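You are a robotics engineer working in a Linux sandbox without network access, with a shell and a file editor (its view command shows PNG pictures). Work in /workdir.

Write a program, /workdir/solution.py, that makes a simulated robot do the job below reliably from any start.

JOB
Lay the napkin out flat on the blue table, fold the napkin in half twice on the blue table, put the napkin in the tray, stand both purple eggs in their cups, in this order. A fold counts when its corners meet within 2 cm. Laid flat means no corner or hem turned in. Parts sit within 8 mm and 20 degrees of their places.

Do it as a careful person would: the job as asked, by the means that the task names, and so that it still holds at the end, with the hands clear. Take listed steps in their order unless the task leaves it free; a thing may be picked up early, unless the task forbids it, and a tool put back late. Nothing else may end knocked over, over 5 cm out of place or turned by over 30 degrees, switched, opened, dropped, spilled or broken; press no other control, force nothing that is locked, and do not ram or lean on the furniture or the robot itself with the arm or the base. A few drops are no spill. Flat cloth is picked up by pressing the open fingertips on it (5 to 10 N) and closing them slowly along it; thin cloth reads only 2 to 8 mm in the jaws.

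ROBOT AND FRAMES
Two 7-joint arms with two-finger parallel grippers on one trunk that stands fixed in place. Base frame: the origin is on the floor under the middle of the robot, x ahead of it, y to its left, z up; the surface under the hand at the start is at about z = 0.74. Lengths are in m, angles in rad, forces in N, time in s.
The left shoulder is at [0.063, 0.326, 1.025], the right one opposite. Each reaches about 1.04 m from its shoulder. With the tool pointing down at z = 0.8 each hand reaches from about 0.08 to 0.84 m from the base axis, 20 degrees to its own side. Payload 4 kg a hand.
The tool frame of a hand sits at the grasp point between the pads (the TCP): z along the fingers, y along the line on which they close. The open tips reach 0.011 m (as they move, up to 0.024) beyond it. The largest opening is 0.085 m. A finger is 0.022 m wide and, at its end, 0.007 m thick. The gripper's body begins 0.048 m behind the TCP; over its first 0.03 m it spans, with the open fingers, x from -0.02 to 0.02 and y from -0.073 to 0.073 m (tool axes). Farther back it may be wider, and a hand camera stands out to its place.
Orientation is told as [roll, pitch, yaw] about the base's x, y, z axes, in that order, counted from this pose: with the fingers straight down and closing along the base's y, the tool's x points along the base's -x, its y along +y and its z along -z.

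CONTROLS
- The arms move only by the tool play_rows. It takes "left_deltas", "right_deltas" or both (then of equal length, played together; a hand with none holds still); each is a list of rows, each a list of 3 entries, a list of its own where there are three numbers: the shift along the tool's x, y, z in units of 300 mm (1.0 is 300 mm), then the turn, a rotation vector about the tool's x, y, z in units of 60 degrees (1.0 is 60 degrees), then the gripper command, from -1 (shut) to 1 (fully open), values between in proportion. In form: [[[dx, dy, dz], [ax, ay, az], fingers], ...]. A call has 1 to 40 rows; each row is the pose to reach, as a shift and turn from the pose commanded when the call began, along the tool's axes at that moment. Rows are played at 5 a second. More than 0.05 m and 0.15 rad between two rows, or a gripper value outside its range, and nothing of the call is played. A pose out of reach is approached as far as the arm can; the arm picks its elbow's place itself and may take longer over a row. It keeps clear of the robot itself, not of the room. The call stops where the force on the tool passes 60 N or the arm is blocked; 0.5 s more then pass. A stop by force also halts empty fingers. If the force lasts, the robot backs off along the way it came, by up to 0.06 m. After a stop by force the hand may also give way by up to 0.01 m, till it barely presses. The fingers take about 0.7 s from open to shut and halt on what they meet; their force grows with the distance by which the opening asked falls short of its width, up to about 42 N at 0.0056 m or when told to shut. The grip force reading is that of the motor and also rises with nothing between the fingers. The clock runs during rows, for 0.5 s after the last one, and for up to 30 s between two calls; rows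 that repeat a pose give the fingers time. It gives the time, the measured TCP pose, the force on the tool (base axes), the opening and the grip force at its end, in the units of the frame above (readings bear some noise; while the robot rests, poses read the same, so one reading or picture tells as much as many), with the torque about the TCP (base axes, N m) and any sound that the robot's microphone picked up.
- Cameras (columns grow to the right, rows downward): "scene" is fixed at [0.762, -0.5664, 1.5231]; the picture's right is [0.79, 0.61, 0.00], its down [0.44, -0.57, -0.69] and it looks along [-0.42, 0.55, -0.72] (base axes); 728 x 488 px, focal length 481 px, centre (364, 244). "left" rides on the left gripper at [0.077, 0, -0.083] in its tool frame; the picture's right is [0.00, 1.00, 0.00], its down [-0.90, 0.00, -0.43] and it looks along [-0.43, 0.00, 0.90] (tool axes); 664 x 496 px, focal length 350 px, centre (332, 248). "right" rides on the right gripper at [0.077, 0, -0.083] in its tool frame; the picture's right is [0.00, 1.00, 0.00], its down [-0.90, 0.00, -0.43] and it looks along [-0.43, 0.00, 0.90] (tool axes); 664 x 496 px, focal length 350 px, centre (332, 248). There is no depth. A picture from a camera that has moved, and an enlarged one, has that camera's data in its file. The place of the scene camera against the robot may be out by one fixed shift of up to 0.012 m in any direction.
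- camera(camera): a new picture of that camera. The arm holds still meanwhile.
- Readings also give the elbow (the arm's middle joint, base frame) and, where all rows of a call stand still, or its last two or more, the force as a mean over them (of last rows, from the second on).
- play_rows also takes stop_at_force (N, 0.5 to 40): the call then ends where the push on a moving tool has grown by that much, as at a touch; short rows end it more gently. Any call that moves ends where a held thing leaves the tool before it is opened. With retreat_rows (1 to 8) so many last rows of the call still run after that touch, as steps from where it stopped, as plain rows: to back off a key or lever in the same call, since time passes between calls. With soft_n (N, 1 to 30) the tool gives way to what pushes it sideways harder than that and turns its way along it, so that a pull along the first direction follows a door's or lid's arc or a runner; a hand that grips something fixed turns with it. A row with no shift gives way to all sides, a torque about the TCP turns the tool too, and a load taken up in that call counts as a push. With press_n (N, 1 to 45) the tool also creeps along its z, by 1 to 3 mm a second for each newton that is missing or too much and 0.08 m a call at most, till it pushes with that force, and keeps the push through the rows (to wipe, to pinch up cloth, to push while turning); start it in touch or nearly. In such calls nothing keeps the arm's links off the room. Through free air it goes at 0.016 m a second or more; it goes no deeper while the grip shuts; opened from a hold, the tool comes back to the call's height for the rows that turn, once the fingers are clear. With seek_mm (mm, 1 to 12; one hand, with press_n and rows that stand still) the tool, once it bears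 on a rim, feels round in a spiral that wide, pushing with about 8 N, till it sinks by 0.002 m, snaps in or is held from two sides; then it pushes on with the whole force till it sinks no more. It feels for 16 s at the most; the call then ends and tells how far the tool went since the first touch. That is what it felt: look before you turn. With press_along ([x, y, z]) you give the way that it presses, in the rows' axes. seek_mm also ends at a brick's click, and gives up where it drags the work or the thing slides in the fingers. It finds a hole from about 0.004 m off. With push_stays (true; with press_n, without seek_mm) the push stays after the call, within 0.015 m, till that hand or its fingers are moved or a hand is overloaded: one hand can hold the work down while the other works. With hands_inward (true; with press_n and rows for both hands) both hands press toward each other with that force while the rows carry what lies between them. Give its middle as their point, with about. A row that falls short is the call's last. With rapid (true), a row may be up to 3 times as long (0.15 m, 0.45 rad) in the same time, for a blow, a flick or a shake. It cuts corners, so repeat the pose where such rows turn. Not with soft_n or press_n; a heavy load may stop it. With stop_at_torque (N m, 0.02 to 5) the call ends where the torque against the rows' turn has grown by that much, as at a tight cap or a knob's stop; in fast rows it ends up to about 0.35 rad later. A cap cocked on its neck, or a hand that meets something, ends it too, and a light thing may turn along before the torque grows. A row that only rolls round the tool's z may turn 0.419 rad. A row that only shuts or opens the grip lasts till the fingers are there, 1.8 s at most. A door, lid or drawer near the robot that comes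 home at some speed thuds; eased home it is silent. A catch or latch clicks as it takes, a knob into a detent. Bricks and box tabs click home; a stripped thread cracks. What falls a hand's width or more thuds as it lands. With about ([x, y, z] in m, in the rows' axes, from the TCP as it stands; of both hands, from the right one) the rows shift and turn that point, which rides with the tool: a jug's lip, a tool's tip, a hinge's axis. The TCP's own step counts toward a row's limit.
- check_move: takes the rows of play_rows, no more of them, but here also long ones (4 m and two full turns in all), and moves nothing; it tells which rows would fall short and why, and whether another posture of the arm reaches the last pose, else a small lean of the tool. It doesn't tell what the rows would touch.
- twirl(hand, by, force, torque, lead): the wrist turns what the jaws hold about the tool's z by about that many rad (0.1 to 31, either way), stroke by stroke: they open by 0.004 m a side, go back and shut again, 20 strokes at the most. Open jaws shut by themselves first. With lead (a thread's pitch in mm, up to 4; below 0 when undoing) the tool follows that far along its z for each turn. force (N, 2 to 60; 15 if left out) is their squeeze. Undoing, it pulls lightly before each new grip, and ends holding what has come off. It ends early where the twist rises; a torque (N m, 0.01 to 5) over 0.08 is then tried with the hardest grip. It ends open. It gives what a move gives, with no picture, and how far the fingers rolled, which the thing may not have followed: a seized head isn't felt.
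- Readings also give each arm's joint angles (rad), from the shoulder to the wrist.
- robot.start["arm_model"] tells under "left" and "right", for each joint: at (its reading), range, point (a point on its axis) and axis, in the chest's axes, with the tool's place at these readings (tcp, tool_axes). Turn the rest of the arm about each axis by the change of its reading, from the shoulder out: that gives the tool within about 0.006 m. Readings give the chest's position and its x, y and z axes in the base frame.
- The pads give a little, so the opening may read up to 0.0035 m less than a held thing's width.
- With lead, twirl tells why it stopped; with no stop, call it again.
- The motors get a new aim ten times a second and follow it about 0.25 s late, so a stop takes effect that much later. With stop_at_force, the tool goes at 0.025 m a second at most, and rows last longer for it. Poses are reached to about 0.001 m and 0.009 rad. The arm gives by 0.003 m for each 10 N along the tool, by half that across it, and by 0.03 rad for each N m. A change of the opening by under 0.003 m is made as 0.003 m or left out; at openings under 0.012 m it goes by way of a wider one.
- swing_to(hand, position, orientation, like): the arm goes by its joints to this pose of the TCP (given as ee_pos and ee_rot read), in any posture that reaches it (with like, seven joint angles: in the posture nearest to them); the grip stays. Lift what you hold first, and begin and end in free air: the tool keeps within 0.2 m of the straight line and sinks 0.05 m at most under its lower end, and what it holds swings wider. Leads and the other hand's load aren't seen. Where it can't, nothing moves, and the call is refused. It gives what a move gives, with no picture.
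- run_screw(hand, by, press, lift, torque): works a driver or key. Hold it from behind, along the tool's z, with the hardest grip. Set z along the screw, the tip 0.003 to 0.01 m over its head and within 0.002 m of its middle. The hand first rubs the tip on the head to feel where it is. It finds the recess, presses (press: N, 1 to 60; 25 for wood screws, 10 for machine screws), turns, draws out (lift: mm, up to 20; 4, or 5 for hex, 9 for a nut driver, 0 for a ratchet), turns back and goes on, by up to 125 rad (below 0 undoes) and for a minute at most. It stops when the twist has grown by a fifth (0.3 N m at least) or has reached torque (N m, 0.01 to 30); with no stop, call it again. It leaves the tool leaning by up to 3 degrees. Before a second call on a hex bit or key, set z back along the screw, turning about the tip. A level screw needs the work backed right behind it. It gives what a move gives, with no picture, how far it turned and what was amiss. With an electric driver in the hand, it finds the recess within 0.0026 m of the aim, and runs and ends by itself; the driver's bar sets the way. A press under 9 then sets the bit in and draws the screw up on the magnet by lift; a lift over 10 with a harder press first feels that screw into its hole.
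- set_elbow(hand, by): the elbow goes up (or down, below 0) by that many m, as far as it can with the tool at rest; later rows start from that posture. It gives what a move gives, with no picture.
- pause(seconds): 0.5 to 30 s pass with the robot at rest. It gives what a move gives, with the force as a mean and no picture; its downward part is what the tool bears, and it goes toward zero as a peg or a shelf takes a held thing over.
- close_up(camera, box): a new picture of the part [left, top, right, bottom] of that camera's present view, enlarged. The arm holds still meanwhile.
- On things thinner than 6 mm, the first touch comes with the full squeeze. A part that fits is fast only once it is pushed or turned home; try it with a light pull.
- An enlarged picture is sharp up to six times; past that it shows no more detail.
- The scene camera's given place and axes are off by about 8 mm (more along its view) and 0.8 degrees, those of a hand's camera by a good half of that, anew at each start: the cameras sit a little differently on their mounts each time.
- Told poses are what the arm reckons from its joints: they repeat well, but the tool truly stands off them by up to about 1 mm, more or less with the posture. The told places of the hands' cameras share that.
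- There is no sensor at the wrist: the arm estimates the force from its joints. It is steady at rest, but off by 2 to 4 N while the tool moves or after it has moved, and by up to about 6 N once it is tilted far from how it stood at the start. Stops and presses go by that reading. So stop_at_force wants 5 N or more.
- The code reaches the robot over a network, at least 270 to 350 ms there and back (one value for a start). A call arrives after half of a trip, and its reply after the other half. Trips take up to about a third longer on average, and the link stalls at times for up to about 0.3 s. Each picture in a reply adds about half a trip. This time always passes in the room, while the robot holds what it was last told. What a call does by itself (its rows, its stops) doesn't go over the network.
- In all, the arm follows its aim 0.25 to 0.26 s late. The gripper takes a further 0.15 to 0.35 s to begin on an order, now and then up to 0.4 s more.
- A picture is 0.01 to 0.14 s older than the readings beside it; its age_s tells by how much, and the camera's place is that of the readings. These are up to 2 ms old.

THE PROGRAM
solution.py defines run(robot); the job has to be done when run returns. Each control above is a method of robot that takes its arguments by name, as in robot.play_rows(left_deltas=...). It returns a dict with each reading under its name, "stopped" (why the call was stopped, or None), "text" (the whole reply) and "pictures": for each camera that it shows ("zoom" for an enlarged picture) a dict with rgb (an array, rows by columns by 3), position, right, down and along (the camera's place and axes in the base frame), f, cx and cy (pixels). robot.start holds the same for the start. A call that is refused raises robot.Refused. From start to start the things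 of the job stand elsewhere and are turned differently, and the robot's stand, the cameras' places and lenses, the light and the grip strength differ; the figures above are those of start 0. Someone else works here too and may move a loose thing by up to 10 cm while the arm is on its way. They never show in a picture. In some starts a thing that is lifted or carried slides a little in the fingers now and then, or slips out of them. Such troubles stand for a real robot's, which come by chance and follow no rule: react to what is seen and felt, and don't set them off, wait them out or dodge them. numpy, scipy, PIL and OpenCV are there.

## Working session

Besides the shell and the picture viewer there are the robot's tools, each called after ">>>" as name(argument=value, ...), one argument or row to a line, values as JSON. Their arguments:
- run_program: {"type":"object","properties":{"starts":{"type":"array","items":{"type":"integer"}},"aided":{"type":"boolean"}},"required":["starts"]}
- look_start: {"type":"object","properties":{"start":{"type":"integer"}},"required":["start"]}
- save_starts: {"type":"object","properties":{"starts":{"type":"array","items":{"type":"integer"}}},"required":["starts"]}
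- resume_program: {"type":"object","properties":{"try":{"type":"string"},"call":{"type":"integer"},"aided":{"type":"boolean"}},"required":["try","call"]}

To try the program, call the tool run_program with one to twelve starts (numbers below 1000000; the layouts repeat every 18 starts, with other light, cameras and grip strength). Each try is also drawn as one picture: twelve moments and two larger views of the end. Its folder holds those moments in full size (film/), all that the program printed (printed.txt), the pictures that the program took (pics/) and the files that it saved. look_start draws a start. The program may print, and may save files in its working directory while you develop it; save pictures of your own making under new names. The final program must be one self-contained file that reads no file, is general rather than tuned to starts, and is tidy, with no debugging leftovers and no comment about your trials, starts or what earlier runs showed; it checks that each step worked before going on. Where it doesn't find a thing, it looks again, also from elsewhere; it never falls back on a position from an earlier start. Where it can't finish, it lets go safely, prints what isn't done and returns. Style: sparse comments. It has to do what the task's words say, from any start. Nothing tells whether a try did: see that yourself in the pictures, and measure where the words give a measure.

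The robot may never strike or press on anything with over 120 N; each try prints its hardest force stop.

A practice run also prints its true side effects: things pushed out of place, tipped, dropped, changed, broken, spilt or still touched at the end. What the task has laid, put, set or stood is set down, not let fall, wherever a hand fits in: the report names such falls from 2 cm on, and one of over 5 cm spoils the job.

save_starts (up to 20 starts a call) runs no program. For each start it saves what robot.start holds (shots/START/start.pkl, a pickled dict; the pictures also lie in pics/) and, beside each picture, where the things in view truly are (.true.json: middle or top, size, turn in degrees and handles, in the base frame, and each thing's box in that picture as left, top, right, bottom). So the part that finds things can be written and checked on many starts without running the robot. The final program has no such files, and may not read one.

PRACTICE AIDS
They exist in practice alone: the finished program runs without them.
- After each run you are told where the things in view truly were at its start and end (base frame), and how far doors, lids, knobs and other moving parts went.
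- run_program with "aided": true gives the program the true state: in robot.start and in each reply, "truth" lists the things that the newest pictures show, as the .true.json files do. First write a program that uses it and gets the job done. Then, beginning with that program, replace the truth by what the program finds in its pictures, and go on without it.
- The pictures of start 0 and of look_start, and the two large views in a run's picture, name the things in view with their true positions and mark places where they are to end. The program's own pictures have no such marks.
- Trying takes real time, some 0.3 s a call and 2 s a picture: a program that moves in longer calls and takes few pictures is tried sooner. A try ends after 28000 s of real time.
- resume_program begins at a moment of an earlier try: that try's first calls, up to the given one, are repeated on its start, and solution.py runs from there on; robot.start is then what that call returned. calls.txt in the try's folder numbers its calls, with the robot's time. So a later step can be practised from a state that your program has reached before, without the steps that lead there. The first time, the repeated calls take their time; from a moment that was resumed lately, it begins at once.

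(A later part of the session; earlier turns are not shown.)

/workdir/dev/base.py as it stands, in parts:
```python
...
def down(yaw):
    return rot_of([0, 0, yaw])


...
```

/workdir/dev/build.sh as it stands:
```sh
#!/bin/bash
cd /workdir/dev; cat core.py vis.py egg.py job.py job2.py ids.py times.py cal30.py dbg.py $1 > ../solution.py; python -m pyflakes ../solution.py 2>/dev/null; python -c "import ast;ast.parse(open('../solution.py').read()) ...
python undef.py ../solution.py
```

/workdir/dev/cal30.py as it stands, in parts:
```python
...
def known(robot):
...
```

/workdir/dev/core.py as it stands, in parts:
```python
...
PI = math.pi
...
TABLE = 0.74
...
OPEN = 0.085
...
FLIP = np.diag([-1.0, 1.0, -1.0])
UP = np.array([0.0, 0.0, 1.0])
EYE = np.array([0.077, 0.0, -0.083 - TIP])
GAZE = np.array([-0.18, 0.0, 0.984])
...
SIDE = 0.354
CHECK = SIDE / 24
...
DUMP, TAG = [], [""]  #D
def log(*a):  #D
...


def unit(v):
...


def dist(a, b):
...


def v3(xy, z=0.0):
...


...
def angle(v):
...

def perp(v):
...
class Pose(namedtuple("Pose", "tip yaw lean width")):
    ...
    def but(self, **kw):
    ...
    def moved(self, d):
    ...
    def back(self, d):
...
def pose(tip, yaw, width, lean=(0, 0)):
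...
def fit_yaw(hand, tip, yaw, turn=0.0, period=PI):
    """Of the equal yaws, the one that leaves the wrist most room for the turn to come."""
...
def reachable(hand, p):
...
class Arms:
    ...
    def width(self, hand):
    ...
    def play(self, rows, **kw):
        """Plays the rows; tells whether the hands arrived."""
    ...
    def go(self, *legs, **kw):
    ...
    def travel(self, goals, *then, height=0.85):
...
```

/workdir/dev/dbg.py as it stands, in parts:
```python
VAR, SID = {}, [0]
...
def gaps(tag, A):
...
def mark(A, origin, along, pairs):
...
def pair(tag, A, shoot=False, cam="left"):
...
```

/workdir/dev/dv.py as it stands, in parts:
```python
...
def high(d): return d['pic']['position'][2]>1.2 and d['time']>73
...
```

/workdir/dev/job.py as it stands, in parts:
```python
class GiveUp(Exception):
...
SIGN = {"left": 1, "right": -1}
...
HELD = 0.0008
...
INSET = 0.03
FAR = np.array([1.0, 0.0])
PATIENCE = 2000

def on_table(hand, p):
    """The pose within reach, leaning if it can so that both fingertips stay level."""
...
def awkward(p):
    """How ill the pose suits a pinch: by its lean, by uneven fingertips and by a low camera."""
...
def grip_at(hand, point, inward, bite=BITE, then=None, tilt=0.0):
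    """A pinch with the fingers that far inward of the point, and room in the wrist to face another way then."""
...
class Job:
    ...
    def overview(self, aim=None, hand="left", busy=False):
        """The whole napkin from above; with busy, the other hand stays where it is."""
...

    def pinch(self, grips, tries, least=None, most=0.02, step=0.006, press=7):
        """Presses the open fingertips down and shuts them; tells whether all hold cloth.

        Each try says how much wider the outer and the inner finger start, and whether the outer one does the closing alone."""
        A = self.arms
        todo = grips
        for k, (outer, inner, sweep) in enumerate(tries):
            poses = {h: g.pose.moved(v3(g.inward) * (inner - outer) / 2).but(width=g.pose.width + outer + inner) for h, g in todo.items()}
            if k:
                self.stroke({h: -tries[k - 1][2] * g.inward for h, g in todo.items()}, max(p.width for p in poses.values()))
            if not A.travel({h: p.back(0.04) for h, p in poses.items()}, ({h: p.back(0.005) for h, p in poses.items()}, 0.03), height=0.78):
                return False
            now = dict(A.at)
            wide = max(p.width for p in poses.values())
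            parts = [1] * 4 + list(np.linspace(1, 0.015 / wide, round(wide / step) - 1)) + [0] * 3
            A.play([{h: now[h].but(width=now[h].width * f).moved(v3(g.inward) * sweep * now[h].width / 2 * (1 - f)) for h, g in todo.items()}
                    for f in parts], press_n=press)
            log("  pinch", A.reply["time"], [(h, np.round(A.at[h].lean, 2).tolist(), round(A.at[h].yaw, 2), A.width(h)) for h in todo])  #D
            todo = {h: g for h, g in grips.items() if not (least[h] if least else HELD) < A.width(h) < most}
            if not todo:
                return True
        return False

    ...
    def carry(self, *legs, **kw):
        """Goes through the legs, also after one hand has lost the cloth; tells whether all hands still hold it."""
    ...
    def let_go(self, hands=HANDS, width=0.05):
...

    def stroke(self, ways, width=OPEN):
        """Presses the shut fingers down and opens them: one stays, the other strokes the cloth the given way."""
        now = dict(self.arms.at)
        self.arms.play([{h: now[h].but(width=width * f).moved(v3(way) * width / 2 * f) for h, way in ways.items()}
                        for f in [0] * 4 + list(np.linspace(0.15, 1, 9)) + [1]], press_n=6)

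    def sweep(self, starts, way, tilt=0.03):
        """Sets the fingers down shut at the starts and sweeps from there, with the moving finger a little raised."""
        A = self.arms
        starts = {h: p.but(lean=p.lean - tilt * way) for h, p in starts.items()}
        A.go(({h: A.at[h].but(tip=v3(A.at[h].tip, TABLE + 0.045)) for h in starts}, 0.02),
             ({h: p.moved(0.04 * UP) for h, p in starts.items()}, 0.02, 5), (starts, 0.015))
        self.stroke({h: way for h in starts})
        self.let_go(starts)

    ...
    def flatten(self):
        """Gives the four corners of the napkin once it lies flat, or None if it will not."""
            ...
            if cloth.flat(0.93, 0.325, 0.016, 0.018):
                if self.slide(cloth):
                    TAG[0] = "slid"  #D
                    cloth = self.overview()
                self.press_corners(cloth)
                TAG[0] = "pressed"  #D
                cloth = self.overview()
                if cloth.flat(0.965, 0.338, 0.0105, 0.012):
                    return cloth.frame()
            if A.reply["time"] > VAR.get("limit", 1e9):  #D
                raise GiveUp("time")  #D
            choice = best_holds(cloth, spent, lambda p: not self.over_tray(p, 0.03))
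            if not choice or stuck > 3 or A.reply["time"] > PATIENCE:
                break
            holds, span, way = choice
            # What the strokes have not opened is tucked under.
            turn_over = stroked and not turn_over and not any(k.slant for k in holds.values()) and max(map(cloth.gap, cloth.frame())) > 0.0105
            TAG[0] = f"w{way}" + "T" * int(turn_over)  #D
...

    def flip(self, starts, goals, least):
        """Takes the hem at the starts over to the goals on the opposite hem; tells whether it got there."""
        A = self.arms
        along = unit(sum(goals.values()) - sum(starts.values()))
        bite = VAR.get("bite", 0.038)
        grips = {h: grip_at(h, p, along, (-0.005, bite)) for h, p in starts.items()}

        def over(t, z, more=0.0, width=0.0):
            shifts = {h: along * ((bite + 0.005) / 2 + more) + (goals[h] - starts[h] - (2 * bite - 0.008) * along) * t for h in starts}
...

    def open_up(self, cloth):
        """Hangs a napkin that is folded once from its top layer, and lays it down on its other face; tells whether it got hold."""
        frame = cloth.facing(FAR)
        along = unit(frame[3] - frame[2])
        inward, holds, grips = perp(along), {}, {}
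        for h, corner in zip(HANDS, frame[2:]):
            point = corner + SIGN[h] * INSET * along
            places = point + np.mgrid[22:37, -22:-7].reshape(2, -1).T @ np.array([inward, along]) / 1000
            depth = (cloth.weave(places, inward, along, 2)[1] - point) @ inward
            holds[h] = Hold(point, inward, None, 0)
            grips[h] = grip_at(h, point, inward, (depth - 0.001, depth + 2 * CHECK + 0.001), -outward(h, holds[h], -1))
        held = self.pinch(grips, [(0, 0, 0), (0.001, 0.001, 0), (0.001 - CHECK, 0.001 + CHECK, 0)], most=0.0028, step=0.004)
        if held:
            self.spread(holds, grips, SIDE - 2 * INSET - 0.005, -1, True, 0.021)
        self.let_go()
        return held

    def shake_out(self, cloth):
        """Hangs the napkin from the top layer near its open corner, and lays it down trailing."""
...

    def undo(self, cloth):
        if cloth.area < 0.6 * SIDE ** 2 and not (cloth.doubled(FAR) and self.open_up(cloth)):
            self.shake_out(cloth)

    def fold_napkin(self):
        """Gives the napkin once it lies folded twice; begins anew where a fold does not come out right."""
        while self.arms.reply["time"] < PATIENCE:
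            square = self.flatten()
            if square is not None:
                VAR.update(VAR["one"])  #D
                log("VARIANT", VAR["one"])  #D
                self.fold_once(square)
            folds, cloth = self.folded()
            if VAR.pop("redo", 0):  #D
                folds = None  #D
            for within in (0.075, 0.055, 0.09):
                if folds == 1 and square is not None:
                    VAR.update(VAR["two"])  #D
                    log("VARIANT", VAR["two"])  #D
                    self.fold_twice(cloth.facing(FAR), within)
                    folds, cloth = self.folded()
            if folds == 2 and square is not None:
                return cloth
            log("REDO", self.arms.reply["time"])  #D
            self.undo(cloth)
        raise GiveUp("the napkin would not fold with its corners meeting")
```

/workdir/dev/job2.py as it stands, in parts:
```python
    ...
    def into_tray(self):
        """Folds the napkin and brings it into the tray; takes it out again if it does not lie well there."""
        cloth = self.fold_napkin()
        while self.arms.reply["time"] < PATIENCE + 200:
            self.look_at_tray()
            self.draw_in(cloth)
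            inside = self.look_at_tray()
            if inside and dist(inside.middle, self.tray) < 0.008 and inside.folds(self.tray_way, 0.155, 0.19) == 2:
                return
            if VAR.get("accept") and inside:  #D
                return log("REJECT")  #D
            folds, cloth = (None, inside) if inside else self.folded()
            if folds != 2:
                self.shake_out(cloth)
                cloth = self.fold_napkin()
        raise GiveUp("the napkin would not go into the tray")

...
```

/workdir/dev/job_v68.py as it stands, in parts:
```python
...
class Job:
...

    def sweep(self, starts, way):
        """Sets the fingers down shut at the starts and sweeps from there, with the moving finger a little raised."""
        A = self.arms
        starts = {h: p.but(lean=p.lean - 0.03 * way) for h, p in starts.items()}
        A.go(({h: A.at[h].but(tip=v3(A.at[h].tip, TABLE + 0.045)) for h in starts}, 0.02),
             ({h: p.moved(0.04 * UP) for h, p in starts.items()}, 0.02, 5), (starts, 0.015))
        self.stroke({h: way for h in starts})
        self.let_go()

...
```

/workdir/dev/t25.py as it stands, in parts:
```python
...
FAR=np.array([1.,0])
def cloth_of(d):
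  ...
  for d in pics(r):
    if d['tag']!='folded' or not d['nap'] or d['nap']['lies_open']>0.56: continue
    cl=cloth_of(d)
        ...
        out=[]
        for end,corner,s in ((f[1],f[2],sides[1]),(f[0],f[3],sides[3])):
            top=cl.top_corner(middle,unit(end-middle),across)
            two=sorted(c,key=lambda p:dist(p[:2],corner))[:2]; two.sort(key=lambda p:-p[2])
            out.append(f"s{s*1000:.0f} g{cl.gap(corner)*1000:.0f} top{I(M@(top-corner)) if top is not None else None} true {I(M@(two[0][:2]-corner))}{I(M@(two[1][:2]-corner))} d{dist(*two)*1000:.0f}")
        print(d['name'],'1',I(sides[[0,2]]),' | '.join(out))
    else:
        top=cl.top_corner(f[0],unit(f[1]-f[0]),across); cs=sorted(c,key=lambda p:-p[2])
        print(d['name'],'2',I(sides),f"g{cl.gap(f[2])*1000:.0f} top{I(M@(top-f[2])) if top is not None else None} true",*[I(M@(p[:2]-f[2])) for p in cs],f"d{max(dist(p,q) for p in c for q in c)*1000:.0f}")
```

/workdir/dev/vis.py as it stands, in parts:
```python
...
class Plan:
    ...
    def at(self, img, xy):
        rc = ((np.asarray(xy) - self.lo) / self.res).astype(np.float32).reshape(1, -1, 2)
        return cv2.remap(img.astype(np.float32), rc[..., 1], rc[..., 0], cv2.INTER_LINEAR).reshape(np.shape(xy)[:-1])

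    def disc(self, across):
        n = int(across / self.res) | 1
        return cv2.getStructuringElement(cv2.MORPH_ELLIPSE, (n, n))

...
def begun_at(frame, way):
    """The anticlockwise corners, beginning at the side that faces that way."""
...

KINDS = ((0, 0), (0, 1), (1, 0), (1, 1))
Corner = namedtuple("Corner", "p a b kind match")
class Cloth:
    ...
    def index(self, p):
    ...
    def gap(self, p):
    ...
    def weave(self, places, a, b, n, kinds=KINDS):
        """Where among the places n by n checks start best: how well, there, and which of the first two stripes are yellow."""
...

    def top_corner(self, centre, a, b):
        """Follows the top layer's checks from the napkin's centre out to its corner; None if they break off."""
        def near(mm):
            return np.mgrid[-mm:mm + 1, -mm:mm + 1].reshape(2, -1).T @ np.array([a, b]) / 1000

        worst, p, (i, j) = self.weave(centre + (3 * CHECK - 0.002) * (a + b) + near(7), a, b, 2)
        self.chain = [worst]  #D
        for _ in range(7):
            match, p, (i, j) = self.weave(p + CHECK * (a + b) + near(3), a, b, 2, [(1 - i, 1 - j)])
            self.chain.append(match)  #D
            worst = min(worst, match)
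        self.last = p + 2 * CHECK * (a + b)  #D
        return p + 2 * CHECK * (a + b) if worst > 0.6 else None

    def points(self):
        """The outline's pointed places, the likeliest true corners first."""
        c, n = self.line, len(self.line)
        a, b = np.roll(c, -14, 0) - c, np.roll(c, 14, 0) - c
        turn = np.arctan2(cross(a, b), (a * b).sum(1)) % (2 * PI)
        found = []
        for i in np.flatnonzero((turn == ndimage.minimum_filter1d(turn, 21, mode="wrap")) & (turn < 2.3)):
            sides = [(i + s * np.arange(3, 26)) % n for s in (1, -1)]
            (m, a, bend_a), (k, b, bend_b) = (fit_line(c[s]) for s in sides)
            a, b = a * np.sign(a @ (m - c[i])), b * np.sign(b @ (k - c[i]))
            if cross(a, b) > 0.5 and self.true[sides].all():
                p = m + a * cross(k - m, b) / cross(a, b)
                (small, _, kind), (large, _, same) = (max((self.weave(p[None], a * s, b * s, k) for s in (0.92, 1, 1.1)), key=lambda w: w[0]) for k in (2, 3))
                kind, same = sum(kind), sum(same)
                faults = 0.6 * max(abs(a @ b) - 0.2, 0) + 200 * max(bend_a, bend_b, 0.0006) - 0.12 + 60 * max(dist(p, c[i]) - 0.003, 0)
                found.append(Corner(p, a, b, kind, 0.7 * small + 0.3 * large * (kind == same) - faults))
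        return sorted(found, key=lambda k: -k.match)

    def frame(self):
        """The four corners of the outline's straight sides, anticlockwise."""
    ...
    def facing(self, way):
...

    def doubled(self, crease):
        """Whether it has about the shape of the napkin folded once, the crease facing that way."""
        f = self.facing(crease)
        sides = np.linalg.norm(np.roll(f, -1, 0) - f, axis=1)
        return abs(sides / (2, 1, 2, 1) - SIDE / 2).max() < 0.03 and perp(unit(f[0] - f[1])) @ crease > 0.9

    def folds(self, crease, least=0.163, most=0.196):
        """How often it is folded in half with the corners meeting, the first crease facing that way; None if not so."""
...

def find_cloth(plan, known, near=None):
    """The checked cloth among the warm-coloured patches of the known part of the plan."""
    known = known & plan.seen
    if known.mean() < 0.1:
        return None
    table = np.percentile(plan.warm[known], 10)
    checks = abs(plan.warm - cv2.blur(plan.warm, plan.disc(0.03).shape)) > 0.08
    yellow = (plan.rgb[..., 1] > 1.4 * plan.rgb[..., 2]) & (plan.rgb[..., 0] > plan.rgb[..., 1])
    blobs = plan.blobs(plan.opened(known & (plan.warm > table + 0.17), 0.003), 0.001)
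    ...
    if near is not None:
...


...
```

View /workdir/w/m.png

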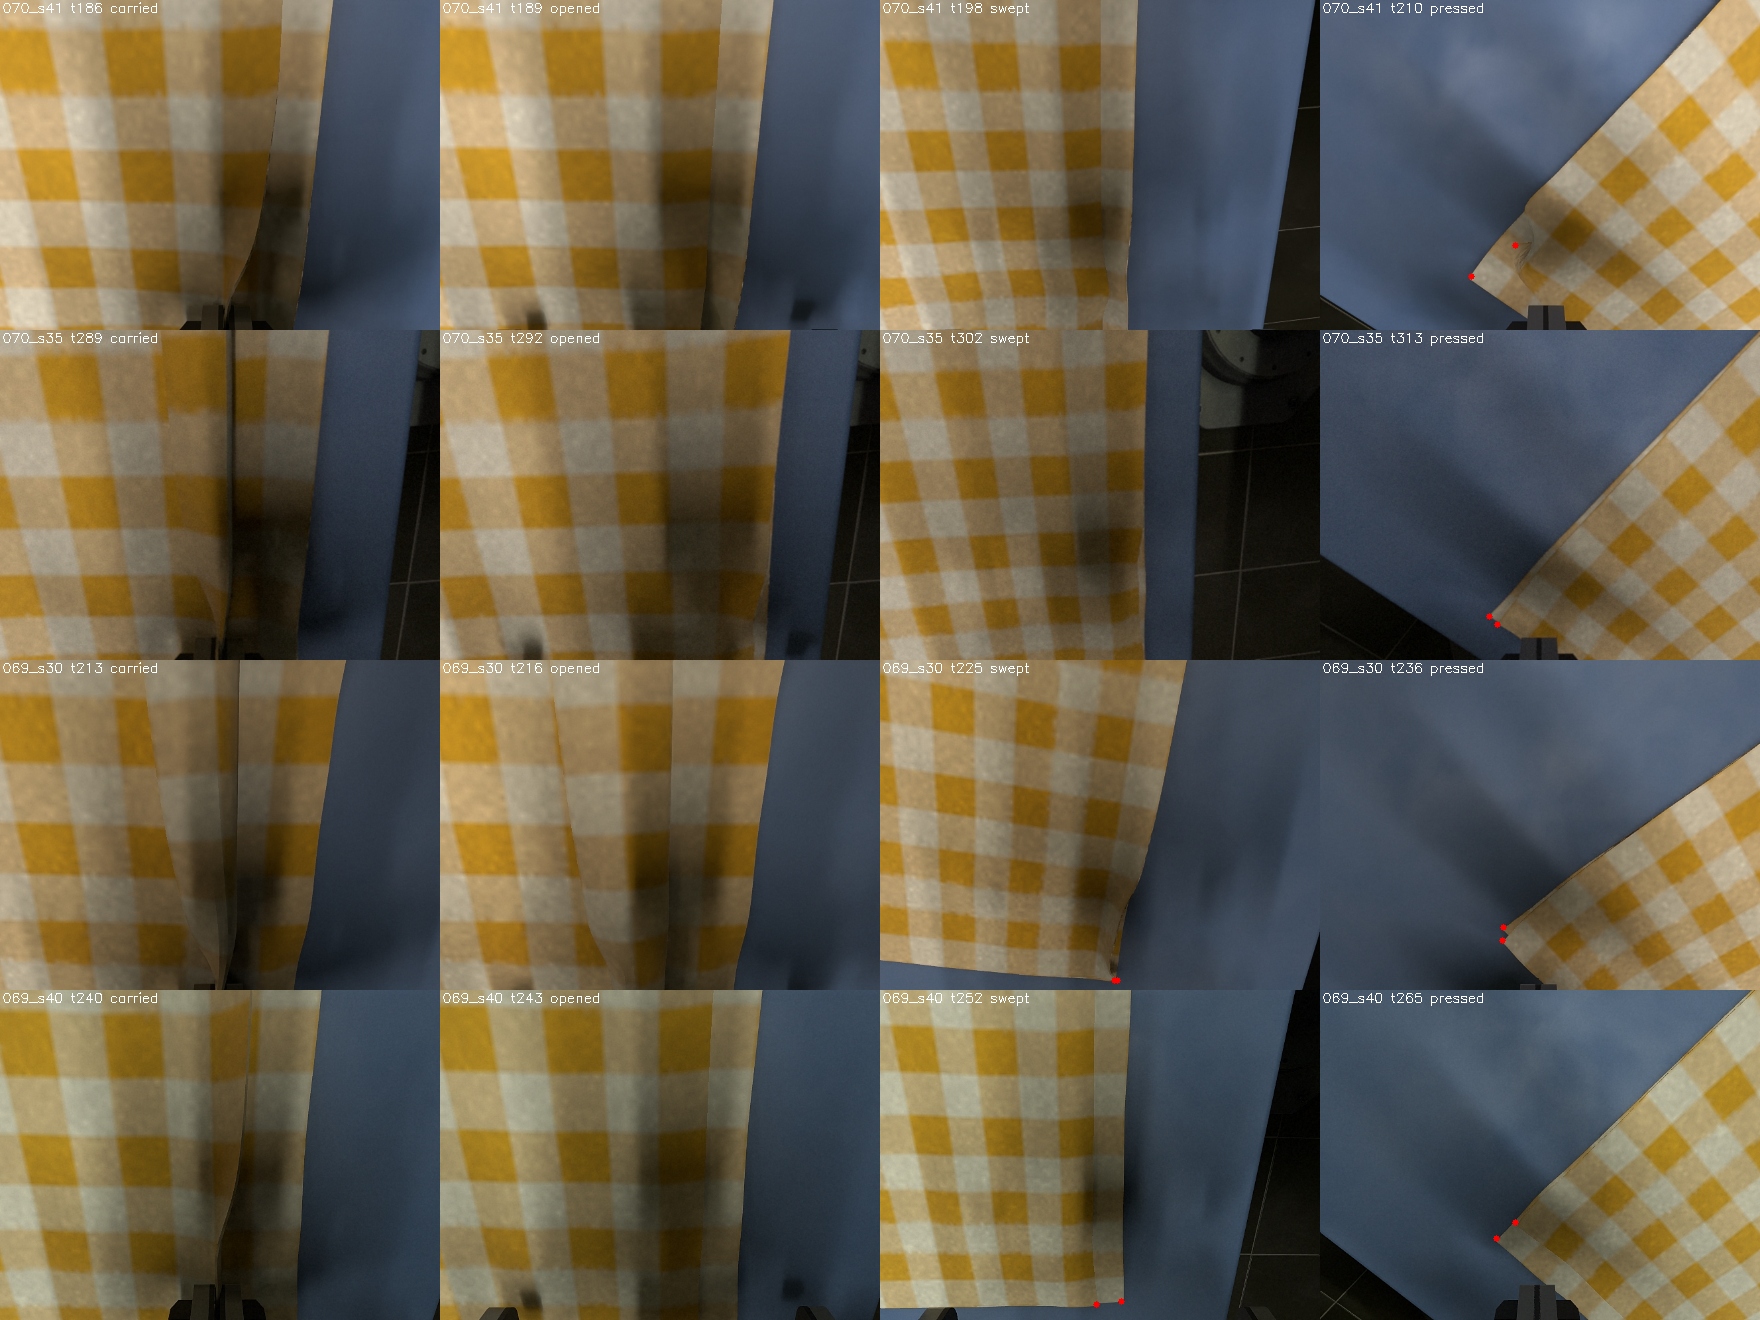

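```bash
cd /workdir/dev; cp job.py job_v70.py; cp job2.py job2_v70.py; cp vis.py vis_v70.py
python - <<'EOF'
s=open('vis.py').read()
a=s.index('    def top_corner('); b=s.index('    def points(')
s=s[:a]+'''    def kind(self):
        """Whether the outermost stripes of the flat napkin are yellow, at its right and at its far hem."""
        f = self.facing(FAR)
        a, b = unit(f[1] - f[0]), unit(f[3] - f[0])
        return self.weave(f.mean(0) + square_of(5, a, b), a, b, 6)[2]

    def top_corner(self, centre, a, b, kind):
        """Follows the top layer's checks from the napkin's centre out to its corner of that kind; None if they break off."""
        p, kinds = centre + (2 * CHECK - 0.002) * (a + b), [kind, (1 - kind[0], 1 - kind[1])]
        self.chain = []  #D
        for k in range(8):
            match, p, _ = self.weave(p + CHECK * (a + b) + square_of(3 if k else 14, a, b), a, b, 2, [kinds[k % 2]])
            self.chain.append(match)  #D
            if match < 0.6:
                return None
        return p + 2 * CHECK * (a + b)

'''+s[b:]
s=s.replace('''KINDS = (''','''def square_of(mm, a, b):
    return np.mgrid[-mm:mm + 1, -mm:mm + 1].reshape(2, -1).T @ np.array([a, b]) / 1000


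KINDS = (''')
open('vis.py','w').write(s)
s=open('job.py').read().replace('FAR = np.array([1.0, 0.0])\n',''); open('job.py','w').write(s)
s=open('core.py').read().replace('UP = np.array([0.0, 0.0, 1.0])\n','UP, FAR = np.array([0.0, 0.0, 1.0]), np.array([1.0, 0.0])\n'); open('core.py','w').write(s)
s=open('t25.py').read()
s=s.replace("    if d['tag']!='folded' or","    if d['tag']=='pressed' and d['nap'] and d['nap']['lies_open']>0.9 and high(d) or d['tag']=='pressed' and d['nap'] and d['nap']['lies_open']>0.9: i,j=cloth_of(d).kind()\n    if d['tag']!='folded' or")
s=s.replace("for end,corner,s in ((f[1],f[2],sides[1]),(f[0],f[3],sides[3])):","for end,corner,s,k in ((f[1],f[2],sides[1],(1-i,j)),(f[0],f[3],sides[3],(i,j))):").replace("unit(end-middle),across)","unit(end-middle),across,k)").replace("unit(f[1]-f[0]),across);","unit(f[1]-f[0]),across,(i,1-j));")
s=s.replace("out.append(f\"s{s*1000:.0f} g","out.append(f\"m{min(cl.chain):.2f} s{s*1000:.0f} g").replace("f\"g{cl.gap(f[2])","f\"m{min(cl.chain):.2f} g{cl.gap(f[2])")
open('t25.py','w').write(s)
EOF
python t25.py ../runs/069_* ../runs/070_* | awk '!s[$1 $3]++'
```

```text
Traceback (most recent call last):
  File "/workdir/dev/t25.py", line 18, in <module>
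    if d['tag']=='pressed' and d['nap'] and d['nap']['lies_open']>0.9 and high(d) or d['tag']=='pressed' and d['nap'] and d['nap']['lies_open']>0.9: i,j=cloth_of(d).kind()
                                                                                                                                                         ~~~~~~~~~~~~~~~~^^
  File "<string>", line 170, in kind
  File "<string>", line 159, in weave
  File "<string>", line 41, in at
cv2.error: OpenCV(4.12.0) /io/opencv/modules/imgproc/src/imgwarp.cpp:1713: error: (-215:Assertion failed) dst.cols < SHRT_MAX && dst.rows < SHRT_MAX && src.cols < SHRT_MAX && src.rows < SHRT_MAX in function 'remap'
```

```bash
cd /workdir/dev; python - <<'EOF'
s=open('vis.py').read()
a=s.index('        rc = ((np.asarray(xy) - self.lo)'); b=s.index('    def disc(')
s=s[:a]+'        return ndimage.map_coordinates(img, np.moveaxis((xy - self.lo) / self.res, -1, 0), np.float32, order=1)\n\n'+s[b:]
open('vis.py','w').write(s)
EOF
python t25.py ../runs/069_* ../runs/070_* | awk '!s[$1 $3]++'
```

```text
069_s30 t243 1 [360,357] m0.97 s180 g4 top[0,-2] true [-1,-5][-3,-2] d7 | m0.93 s177 g0 top[3,2] true [-3,3][0,-1] d14
069_s30 t284 2 [181,187,182,180] m0.99 g2 top[-1,-2] true [-4,-5] [-3,-2] [-12,-3] [-10,-4] d13
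069_s31 t258 1 [359,367] m0.80 s191 g10 top[-28,-2] true [-36,-2][-2,-10] d38 | m0.96 s173 g0 top[-7,7] true [-9,10][0,0] d18
069_s31 t298 2 [176,197,188,183] m0.79 g11 top[-5,-21] true [-17,-23] [-33,-1] [-12,-11] [-4,-10] d30
069_s32 t262 1 [356,361] m0.96 s177 g3 top[1,-2] true [-1,-4][-7,-3] d6 | m0.89 s182 g13 top[3,14] true [3,15][-25,3] d31
069_s34 t155 1 [358,352] m0.98 s176 g3 top[2,-1] true [2,-3][-5,-1] d8 | m0.90 s175 g0 top[-4,5] true [-7,9][1,1] d14
069_s34 t201 2 [182,180,179,179] m0.97 g9 top[-5,-9] true [-6,-9] [-9,-7] [-3,-8] [-7,-5] d6
069_s35 t297 1 [360,357] m0.96 s192 g1 top[-29,-1] true [2,0][-28,-2] d30 | m0.98 s188 g4 top[-23,2] true [0,7][-23,4] d23
069_s35 t336 2 [204,193,167,195] m0.26 g13 topNone true [-65,-49] [1,-19] [-29,-21] [-13,0] d74
069_s36 t250 1 [358,358] m0.92 s175 g2 top[4,-2] true [3,-4][2,-1] d10 | m0.97 s179 g2 top[-3,2] true [-8,4][-2,2] d12
069_s36 t291 2 [176,181,184,181] m0.98 g6 top[-5,-3] true [-6,-3] [-5,-10] [-1,-11] [-8,-2] d12
069_s37 t238 1 [357,359] m0.36 s195 g3 topNone true [-116,-1][-3,-5] d113 | m0.33 s177 g2 topNone true [-2,1][-8,26] d26
069_s38 t153 1 [360,356] m0.63 s184 g14 top[8,-1] true [9,-18][-21,0] d35 | m0.98 s175 g2 top[2,0] true [0,2][-9,8] d13
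069_s38 t193 2 [185,202,191,178] m0.66 g34 top[-45,-1] true [-7,-37] [-50,0] [-13,-48] [-40,-40] d60
069_s39 t220 1 [360,355] m0.96 s178 g1 top[-1,-3] true [-2,-7][1,-2] d6 | m0.96 s178 g2 top[-5,2] true [-6,2][-1,-1] d12
069_s39 t259 2 [179,185,184,181] m0.99 g7 top[-4,-6] true [-5,-10] [-7,-5] [-10,-11] [-6,-8] d13
069_s40 t272 1 [355,359] m0.98 s179 g2 top[-13,-1] true [-13,-2][0,-2] d13 | m0.90 s178 g4 top[-4,7] true [-10,11][-6,5] d10
069_s41 t224 1 [358,360] m0.88 s191 g1 top[-34,-2] true [0,-4][-31,-7] d32 | m0.99 s193 g7 top[-30,2] true [-29,1][-1,5] d28
069_s41 t264 2 [184,188,211,198] m0.25 g29 topNone true [2,-32] [-101,-159] [-27,-34] [-36,-3] d169
070_s30 t167 1 [360,357] m0.98 s177 g2 top[3,-1] true [-1,-1][1,-5] d4 | m0.26 s177 g1 topNone true [-31,35][0,4] d44
070_s31 t308 1 [356,357] m0.96 s174 g5 top[4,-6] true [1,-3][3,-7] d5 | m0.96 s180 g5 top[-9,10] true [-6,1][-8,13] d12
070_s31 t347 2 [175,166,184,183] m0.74 g4 top[6,-3] true [10,-23] [10,-19] [-29,-20] [2,-6] d40
070_s33 t229 1 [360,351] m0.98 s184 g2 top[-2,0] true [1,-3][-3,-5] d7 | m0.87 s163 g8 top[2,1] true [-56,57][-10,4] d70
070_s33 t270 2 [186,198,172,182] m0.58 g4 topNone true [-4,-5] [-15,1] [-71,-44] [-19,-1] d82
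070_s34 t207 1 [360,354] m0.47 s163 g0 topNone true [1,-22][2,0] d28 | m-0.26 s163 g2 topNone true [-29,4][2,3] d36
070_s34 t474 2 [159,179,202,188] m0.47 g13 topNone true [-75,-129] [1,-32] [-12,-6] [-5,-27] d134
070_s35 t321 1 [360,358] m0.97 s180 g2 top[-2,-5] true [0,-7][1,-2] d5 | m0.99 s174 g2 top[0,0] true [-2,4][4,8] d9
070_s35 t361 2 [191,180,185,181] m0.62 g3 top[-7,-2] true [-11,-7] [-1,-24] [-4,3] [0,-21] d27
070_s36 t128 1 [361,359] m0.90 s176 g0 top[3,0] true [0,-4][2,-3] d12 | m0.96 s179 g3 top[0,1] true [-8,2][-3,1] d13
070_s36 t168 2 [178,180,185,182] m0.94 g7 top[-3,-7] true [-9,-2] [-6,-8] [-1,-13] [-4,-14] d14
070_s37 t211 1 [359,353] m0.94 s178 g2 top[4,-3] true [2,-6][-5,-2] d13 | m0.97 s177 g2 top[2,1] true [0,-1][-1,-2] d8
070_s37 t248 2 [180,183,183,182] m0.98 g4 top[-3,-5] true [-5,-8] [-3,-13] [-13,-8] [-6,-3] d11
070_s38 t153 1 [361,356] m0.97 s179 g1 top[1,0] true [2,-2][-1,-4] d7 | m0.98 s178 g3 top[1,4] true [-2,5][-2,4] d7
070_s38 t192 2 [193,191,189,180] m0.96 g19 top[-19,-3] true [-14,-33] [-20,-3] [-18,-36] [-4,-20] d34
070_s39 t228 1 [360,354] m0.05 s161 g2 topNone true [-26,-3][-1,-2] d30 | m0.63 s143 g0 top[36,1] true [-32,2][22,0] d54
070_s39 t268 2 [140,153,209,175] m0.37 g2 topNone true [36,-171] [70,-182] [-5,-112] [36,-93] d91
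070_s40 t401 1 [357,356] m0.87 s181 g8 top[2,-9] true [0,-10][-18,0] d21 | m0.36 s174 g9 topNone true [-11,0][10,18] d28
070_s41 t216 1 [360,360] m0.84 s178 g2 top[-9,0] true [2,-4][-21,-9] d24 | m0.96 s177 g2 top[-11,6] true [-10,7][3,1] d16
070_s41 t254 2 [183,180,179,181] m0.98 g4 top[-1,-5] true [-4,-14] [0,-4] [-25,-11] [-11,-2] d31
```

```bash
cd /workdir/dev; python - <<'EOF'
s=open('vis.py').read()
s=s.replace('''    def top_corner(self, centre, a, b, kind):''','''    def top_corner(self, centre, a, b, kind, least):''').replace("if match < 0.6:\n                return None","if match < least:\n                return None")
a=s.index('    def doubled('); b=s.index('def find_cloth(plan')
s=s[:a]+'''    def folds(self, crease):
        """How often it is folded in half, roughly, with the first crease facing that way; 0 if not so."""
        if not 0.2 < self.area / SIDE ** 2 < 0.56:
            return 0
        f = self.facing(crease)
        sides = np.linalg.norm(np.roll(f, -1, 0) - f, axis=1)
        count = 1 if sides[0] > 0.26 else 2
        return count * int(abs(sides * (count / 2, 1, count / 2, 1) - SIDE / 2).max() < 0.03 and perp(unit(f[0] - f[1])) @ crease > 0.9)

    def faults(self, crease, kind, slack=0.0):
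        """For each open corner of the folded napkin that does not meet, by its side, how far its top layer is off; None if turned in."""
        f, (i, j) = self.facing(crease), kind
        sides, middle = np.linalg.norm(np.roll(f, -1, 0) - f, axis=1), (f[0] + f[1]) / 2
        across, found = unit(f[2] + f[3] - 2 * middle), {}
        if sides[0] > 0.26:
            quarters = {"left": (middle, f[1], f[2], (1 - i, j), sides[1]), "right": (middle, f[0], f[3], (i, j), sides[3])}
        else:
            quarters = {"left": (f[0], f[1], f[2], (i, 1 - j), sides)}
        for h, (centre, end, corner, stripes, sizes) in quarters.items():
            top = self.top_corner(centre, unit(end - centre), across, stripes, 0.88 - 30 * slack)
            log("  corner", h, np.rint(sizes * 1000), round(1000 * self.gap(corner)), round(min(self.chain), 2), top is not None and np.rint(1000 * (top - corner)))  #D
            if top is None or dist(top, corner) > 0.0135 + slack or self.gap(corner) > 0.011 + slack or abs(sizes - 0.1795).max() > 0.0085 + 2 * slack:
                found[h] = None if top is None else top - corner
        return found


'''+s[b:]
open('vis.py','w').write(s)

s=open('job.py').read()
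s=s.replace("                    return cloth.frame()\n","                    self.kind = cloth.kind()\n                    return cloth.frame()\n")
s=s.replace('''    def stroke(self, ways, width=OPEN):''','''    def stroke(self, ways, width=OPEN, rows=9):''').replace("list(np.linspace(0.15, 1, 9))","list(np.linspace(0.15, 1, rows))")
s=s.replace('''    def sweep(self, starts, way, tilt=0.03):''','''    def sweep(self, starts, way):''').replace("p.lean - tilt * way) for h, p in starts.items()}\n        A.go(({h: A.at","p.lean - 0.03 * way) for h, p in starts.items()}\n        A.go(({h: A.at")
s=s.replace("self.stroke({h: way for h in starts})","self.stroke({h: way for h in starts}, rows=13)")
a=s.index('    def flip('); b=s.index('    def open_up(')
s=s[:a]+'''    def flip(self, starts, goals, layers):
        """Takes the hem at the starts, so many layers thick, over to the goals on the opposite hem; tells whether it got there."""
        A = self.arms
        along, least = unit(sum(goals.values()) - sum(starts.values())), (HELD, 0.0022)[layers - 1]
        grips = {h: grip_at(h, p, along, (-0.005, 0.038)) for h, p in starts.items()}

        def over(t, z):
            shifts = {h: along * 0.0215 + (goals[h] - starts[h] - (0.06 + 0.005 * layers) * along) * t for h in starts}
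            return {h: reachable(h, g.pose.moved(v3(shifts[h], z - 0.001)).but(width=0)) for h, g in grips.items()}

        # Tilted so that the outer finger rests on the table and the inner one on the cloth.
        tilted = {h: g._replace(pose=g.pose.but(lean=g.pose.lean - VAR["tilt"][layers - 1] * along)) for h, g in grips.items()}
        if not (self.pinch(tilted, [(0, 0, 1)], least) and self.carry((over(0.08, 0.04), 0.025), (over(0.2, 0.08), 0.025), (over(0.2, 0.08), 1, 2))
                and all(A.width(h) > least for h in starts)):
            log("  missed", [A.width(h) for h in starts])  #D
            A.go((over(0, 0.004), 0.015))
            self.stroke({h: -along for h in starts}, 0.06)
            self.let_go(starts)
            return False
        arc = [(over(t, z), 0.025) for t, z in ((0.3, 0.095), (0.5, 0.11), (0.75, 0.085), (0.9, 0.045))]
        arrived = self.carry(*arc, (over(1, 0.01), 0.015))
        pair("carried", A, True)  #D
        self.let_go(starts, OPEN)
        return arrived

    def press_down(self, corners, inward, z):
        """Slides the shut fingers out over the corners, just above them, and presses them down."""
        A = self.arms

        def at(within, up):
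            return {h: on_table(h, pose(v3(p + inward[h] * within, TABLE + z + up), fit_yaw(h, p, angle(inward[h]) + PI / 2), 0)) for h, p in corners.items()}

        A.travel(at(0.08, 0.035), (at(0.07, 0.003), 0.012), (at(0.02, 0), 0.008), height=0.79)
        A.play([{h: A.at[h] for h in corners}] * 5, press_n=6)
        A.go({h: A.at[h].back(0.05) for h in corners})

    def folded(self):
        TAG[0] = "folded"  #D
        cloth = self.overview()
        pair("look", self.arms)  #D
        gaps("FOLD", self.arms)  #D
        return cloth

    def neat(self, cloth, folds):
        return cloth.folds(FAR) == folds and not cloth.faults(FAR, self.kind)

    def mend(self, cloth, faults):
        """Sweeps out the top layer's hem where it is turned back, or else draws its corners onto those below."""
        A = self.arms
        f = cloth.facing(FAR)
        out, corners = unit(f[2] + f[3] - f[0] - f[1]), {"left": f[2], "right": f[3]}

        def at(hands, inset, within, z, part=0):
            places = {h: corners[h] + SIGN[h] * inset * perp(out) - within * out + (part * faults[h] if part else 0) for h in hands}
            return {h: on_table(h, pose(v3(p, TABLE + z), fit_yaw(h, p, angle(out) + PI / 2), 0)) for h, p in places.items()}

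        turned = [h for h in faults if faults[h] is None]
        log("MEND", turned, list(faults))  #D
        if turned:
            A.travel(at(turned, 0.035, 0.068, 0.045))
            self.sweep(at(turned, 0.035, 0.068, 0.004), out)
            pair("swept", A, True)  #D
            self.press_down({h: corners[h] for h in turned}, {h: unit(SIGN[h] * perp(out) - out) for h in turned}, 0.008)
        else:
            A.travel(at(faults, 0.03, 0.03, 0.03, 1), (at(faults, 0.03, 0.03, 0.006, 1), 0.012), height=0.79)
            A.go((at(faults, 0.03, 0.03, 0.006, 1), 1, 4), (at(faults, 0.03, 0.03, 0.006), 0.004), press_n=3)
            A.go({h: A.at[h].back(0.05) for h in faults})

    def fold_once(self, square):
        """Turns the far half over onto the near half; gives the napkin as it lies then."""
        f = begun_at(square, FAR)
        hem = unit(f[1] - f[0])
        mark(self.arms, f[3], unit(f[3] - f[0]), [(f[0], f[3]), (f[1], f[2])])  #D
        inset = min((VAR["inset"], 0.04, 0.03), key=lambda d: max(awkward(grip_at("right", f[0] + d * hem, -FAR).pose), 0.4))
        self.flip(*({"left": p - VAR["inset"] * hem, "right": q + inset * hem} for p, q in (f[1::-1], f[2:])), 1)
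        cloth = self.folded()
        for _ in range(2):
            faults = cloth.folds(FAR) == 1 and cloth.faults(FAR, self.kind)
            if faults:
                self.mend(cloth, faults)
                cloth = self.folded()
        return cloth

    def fold_twice(self, cloth):
        """Turns the right end of the doubled napkin over onto its left end; gives the napkin as it lies then."""
        for within in VAR["within"]:
            if self.neat(cloth, 1):
                f = cloth.facing(FAR)
                across = unit(f[0] + f[1] - f[2] - f[3])
                mark(self.arms, f[2], unit(f[2] - f[3]), None)  #D
                if self.flip({"left": f[3] + within * across}, {"left": f[2] + within * across}, 2):
                    self.neat(self.folded(), 2)  #D
                    self.press_down({"left": f[2]}, {"left": unit(across + unit(f[3] - f[2]))}, 0.012)
                cloth = self.folded()
        return cloth

'''+s[b:]
s=s.replace("if not (least[h] if least else HELD) < A.width(h) < most}","if not least < A.width(h) < most}").replace("def pinch(self, grips, tries, least=None,","def pinch(self, grips, tries, least=HELD,")
a=s.index('    def undo(')
s=s[:a]+'''    def fold_napkin(self):
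        """Gives the napkin once it lies folded twice; begins anew where a fold does not come out right."""
        while self.arms.reply["time"] < PATIENCE:
            square = self.flatten()
            log("VARIANT", VAR)  #D
            cloth = self.folded() if square is None else self.fold_twice(self.fold_once(square))
            if square is not None and self.neat(cloth, 2):
                return cloth
            log("REDO", self.arms.reply["time"])  #D
            if cloth.area < 0.6 * SIDE ** 2 and not (cloth.folds(FAR) == 1 and self.open_up(cloth)):
                self.shake_out(cloth)
        raise GiveUp("the napkin would not fold with its corners meeting")
'''
open('job.py','w').write(s)

s=open('job2.py').read()
a=s.index('            if inside and dist(inside.middle'); b=s.index('        raise GiveUp("the napkin would not go into the tray")')
s=s[:a]+'''            if inside and dist(inside.middle, self.tray) < 0.008 and not inside.faults(self.tray_way, self.kind, 0.009):
                return
            if VAR.get("accept") and inside:  #D
                return log("REJECT")  #D
            cloth = inside or self.folded()
            if inside or not self.neat(cloth, 2):
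                self.shake_out(cloth)
                cloth = self.fold_napkin()
'''+s[b:]
open('job2.py','w').write(s)
EOF
cat > m9.py <<'EOF'


def main(robot):
    J, A, sid = known(robot)
    VAR.update(limit=520, accept=1, inset=(0.045, 0.055)[sid % 2], tilt=(0.035, 0.065), within=(0.055, 0.07, 0.045))
    J.into_tray()
EOF
./build.sh m9.py; grep -n "def known" -A14 cal30.py | cut -c1-200; cat mk.py | head -60
```

```text
undefined: {}
6:def known(robot):
7-    J = Job(robot); A = J.arms
8-    sid, l, r, J.cups, J.tray, J.tray_way = map(np.array, KNOWN[min(KNOWN, key=lambda k: dist(k, robot.start["pictures"]["left"]["position"]))])
9-    A.mount, J.edge = {"left": l, "right": r}, J.tray[0] - 0.195
10-    log("calib 0", l, r, J.cups); log("tray", J.tray, J.tray_way); log("start", sid)
11-    J.site = np.array([max(J.edge + 0.04, 0.31) + SIDE / 2, J.tray[1] + 0.38])
12-    A.swing("right", pose([0.45, -0.28, 1.02], PI, OPEN))
13-    A.swing("left", pose([0.45, 0.26, 1.02], PI, OPEN))
14-    return J, A, int(sid)
"""kinematic mock: mk.py sid 'code using J, A'"""
import pickle, json, sys, os, runpy, numpy as np, math
from scipy.spatial.transform import Rotation as Rot
F=np.diag([-1.,1,-1])
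class Robot:
    class Refused(Exception): pass
    def __init__(s,n):
        s.start=pickle.load(open(f'/workdir/shots/{n}/start.pkl','rb')); s.r=dict(s.start,stopped=None,text='')
    def play_rows(s,rapid=False,**k):
        for h in ('left','right'):
            rows=k.get(h+'_deltas')
            if not rows: continue
            assert len(rows)<=40
            R=Rot.from_euler('xyz',s.r[h+'_ee_rot']).as_matrix()@F; p=np.array(s.r[h+'_ee_pos']); q0,Q0=p,R; n=len(rows)
            for d,a,g in rows:
                q=p+R@np.array(d)*0.3; Q=R@Rot.from_rotvec(np.array(a)*math.pi/3).as_matrix()
                assert np.linalg.norm(q-q0)<0.05*(1+2*rapid) and Rot.from_matrix(Q0.T@Q).magnitude()<0.15*(1+2*rapid)
                q0,Q0=q,Q
            s.r[h+'_ee_pos']=q.tolist(); s.r[h+'_ee_rot']=Rot.from_matrix(Q@F).as_euler('xyz').tolist(); s.r[h+'_gripper_width']=max(0.003,(g+1)/2*0.085)
        s.r['time']+=n*0.2+0.9
        print(round(s.r['time'],1),n,*[np.round(s.r[h+'_ee_pos']+s.r[h+'_ee_rot']+[s.r[h+'_gripper_width']],3).tolist() for h in ('left','right') if h+'_deltas' in k],*[x for x in k if 'deltas' not in x])
        return dict(s.r)
    def swing_to(s,hand,position,orientation,like=None):
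        s.r[hand+'_ee_pos']=position; s.r[hand+'_ee_rot']=orientation; return dict(s.r)
    def close_up(s,camera,box): return dict(pictures={'zoom':s.start['pictures'][camera]})
os.chdir('/tmp'); open('log.txt','w')
G=runpy.run_path('/workdir/solution.py'); G=G['run'].__globals__
sid=int(sys.argv[1]); G['J']=J=G['Job'](Robot(sid)); G['A']=J.arms; G['quick'](J,sid); J.arms.seen={}
exec(sys.argv[2],G)
```

```bash
cd /workdir/dev; python mk.py 3 "
VAR.update(inset=0.045,tilt=(0.035,0.065))
class C:
    def facing(s,w): return J.site+np.array([[0,-.177],[0,.177],[-.177,.177],[-.177,-.177]])
f=C().facing(0)
J.flip({'left':f[3]+(0.05,0)},{'left':f[2]+(0.05,0)},2)
J.mend(C(),{'left':None,'right':np.array([0.02,0])})
J.mend(C(),{'left':np.array([0.02,0.01]),'right':np.array([0.02,0])})
" 2>&1 | cut -c1-170
```

```text
2.7 9 [0.447, 0.088, 0.77, -0.065, 0.0, 3.142, 0.043]
6.2 13 [0.447, 0.109, 0.77, -0.065, 0.0, 3.142, 0.003] press_n
8.5 7 [0.447, 0.168, 0.844, 0.0, 0.0, 3.142, 0.003]
12.6 16 [0.447, 0.395, 0.774, 0.0, 0.0, 3.142, 0.003]
14.7 6 [0.447, 0.395, 0.834, 0.0, 0.0, 3.142, 0.085]
18.8 16 [0.465, 0.392, 0.809, 0.0, 0.0, 1.571, 0.003]
21.5 9 [0.466, 0.392, 0.768, 0.03, 0.0, 1.571, 0.003]
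26.0 18 [0.423, 0.392, 0.768, 0.03, 0.0, 1.571, 0.085] press_n
28.1 6 [0.425, 0.392, 0.828, 0.03, 0.0, 1.571, 0.085]
32.4 17 [0.451, 0.373, 0.815, -0.002, -0.003, -2.604, 0.009]
35.9 13 [0.411, 0.413, 0.772, 0.0, 0.0, -2.356, 0.003]
37.8 5 [0.411, 0.413, 0.772, 0.0, 0.0, -2.356, 0.003] press_n
39.1 2 [0.411, 0.413, 0.822, 0.0, 0.0, -2.356, 0.003]
43.4 17 [0.443, 0.408, 0.815, -0.0, 0.0, 1.819, 0.003] [0.447, 0.063, 0.838, 0.0, 0.0, -1.736, 0.009]
45.5 6 [0.447, 0.407, 0.77, -0.0, 0.0, 1.571, 0.003] [0.447, 0.103, 0.77, 0.0, 0.0, -1.571, 0.003]
48.4 10 [0.427, 0.397, 0.77, -0.0, 0.0, 1.571, 0.003] [0.427, 0.103, 0.77, 0.0, 0.0, -1.571, 0.003] press_n
49.7 2 [0.427, 0.397, 0.82, -0.0, 0.0, 1.571, 0.003] [0.427, 0.103, 0.82, 0.0, 0.0, -1.571, 0.003]
```

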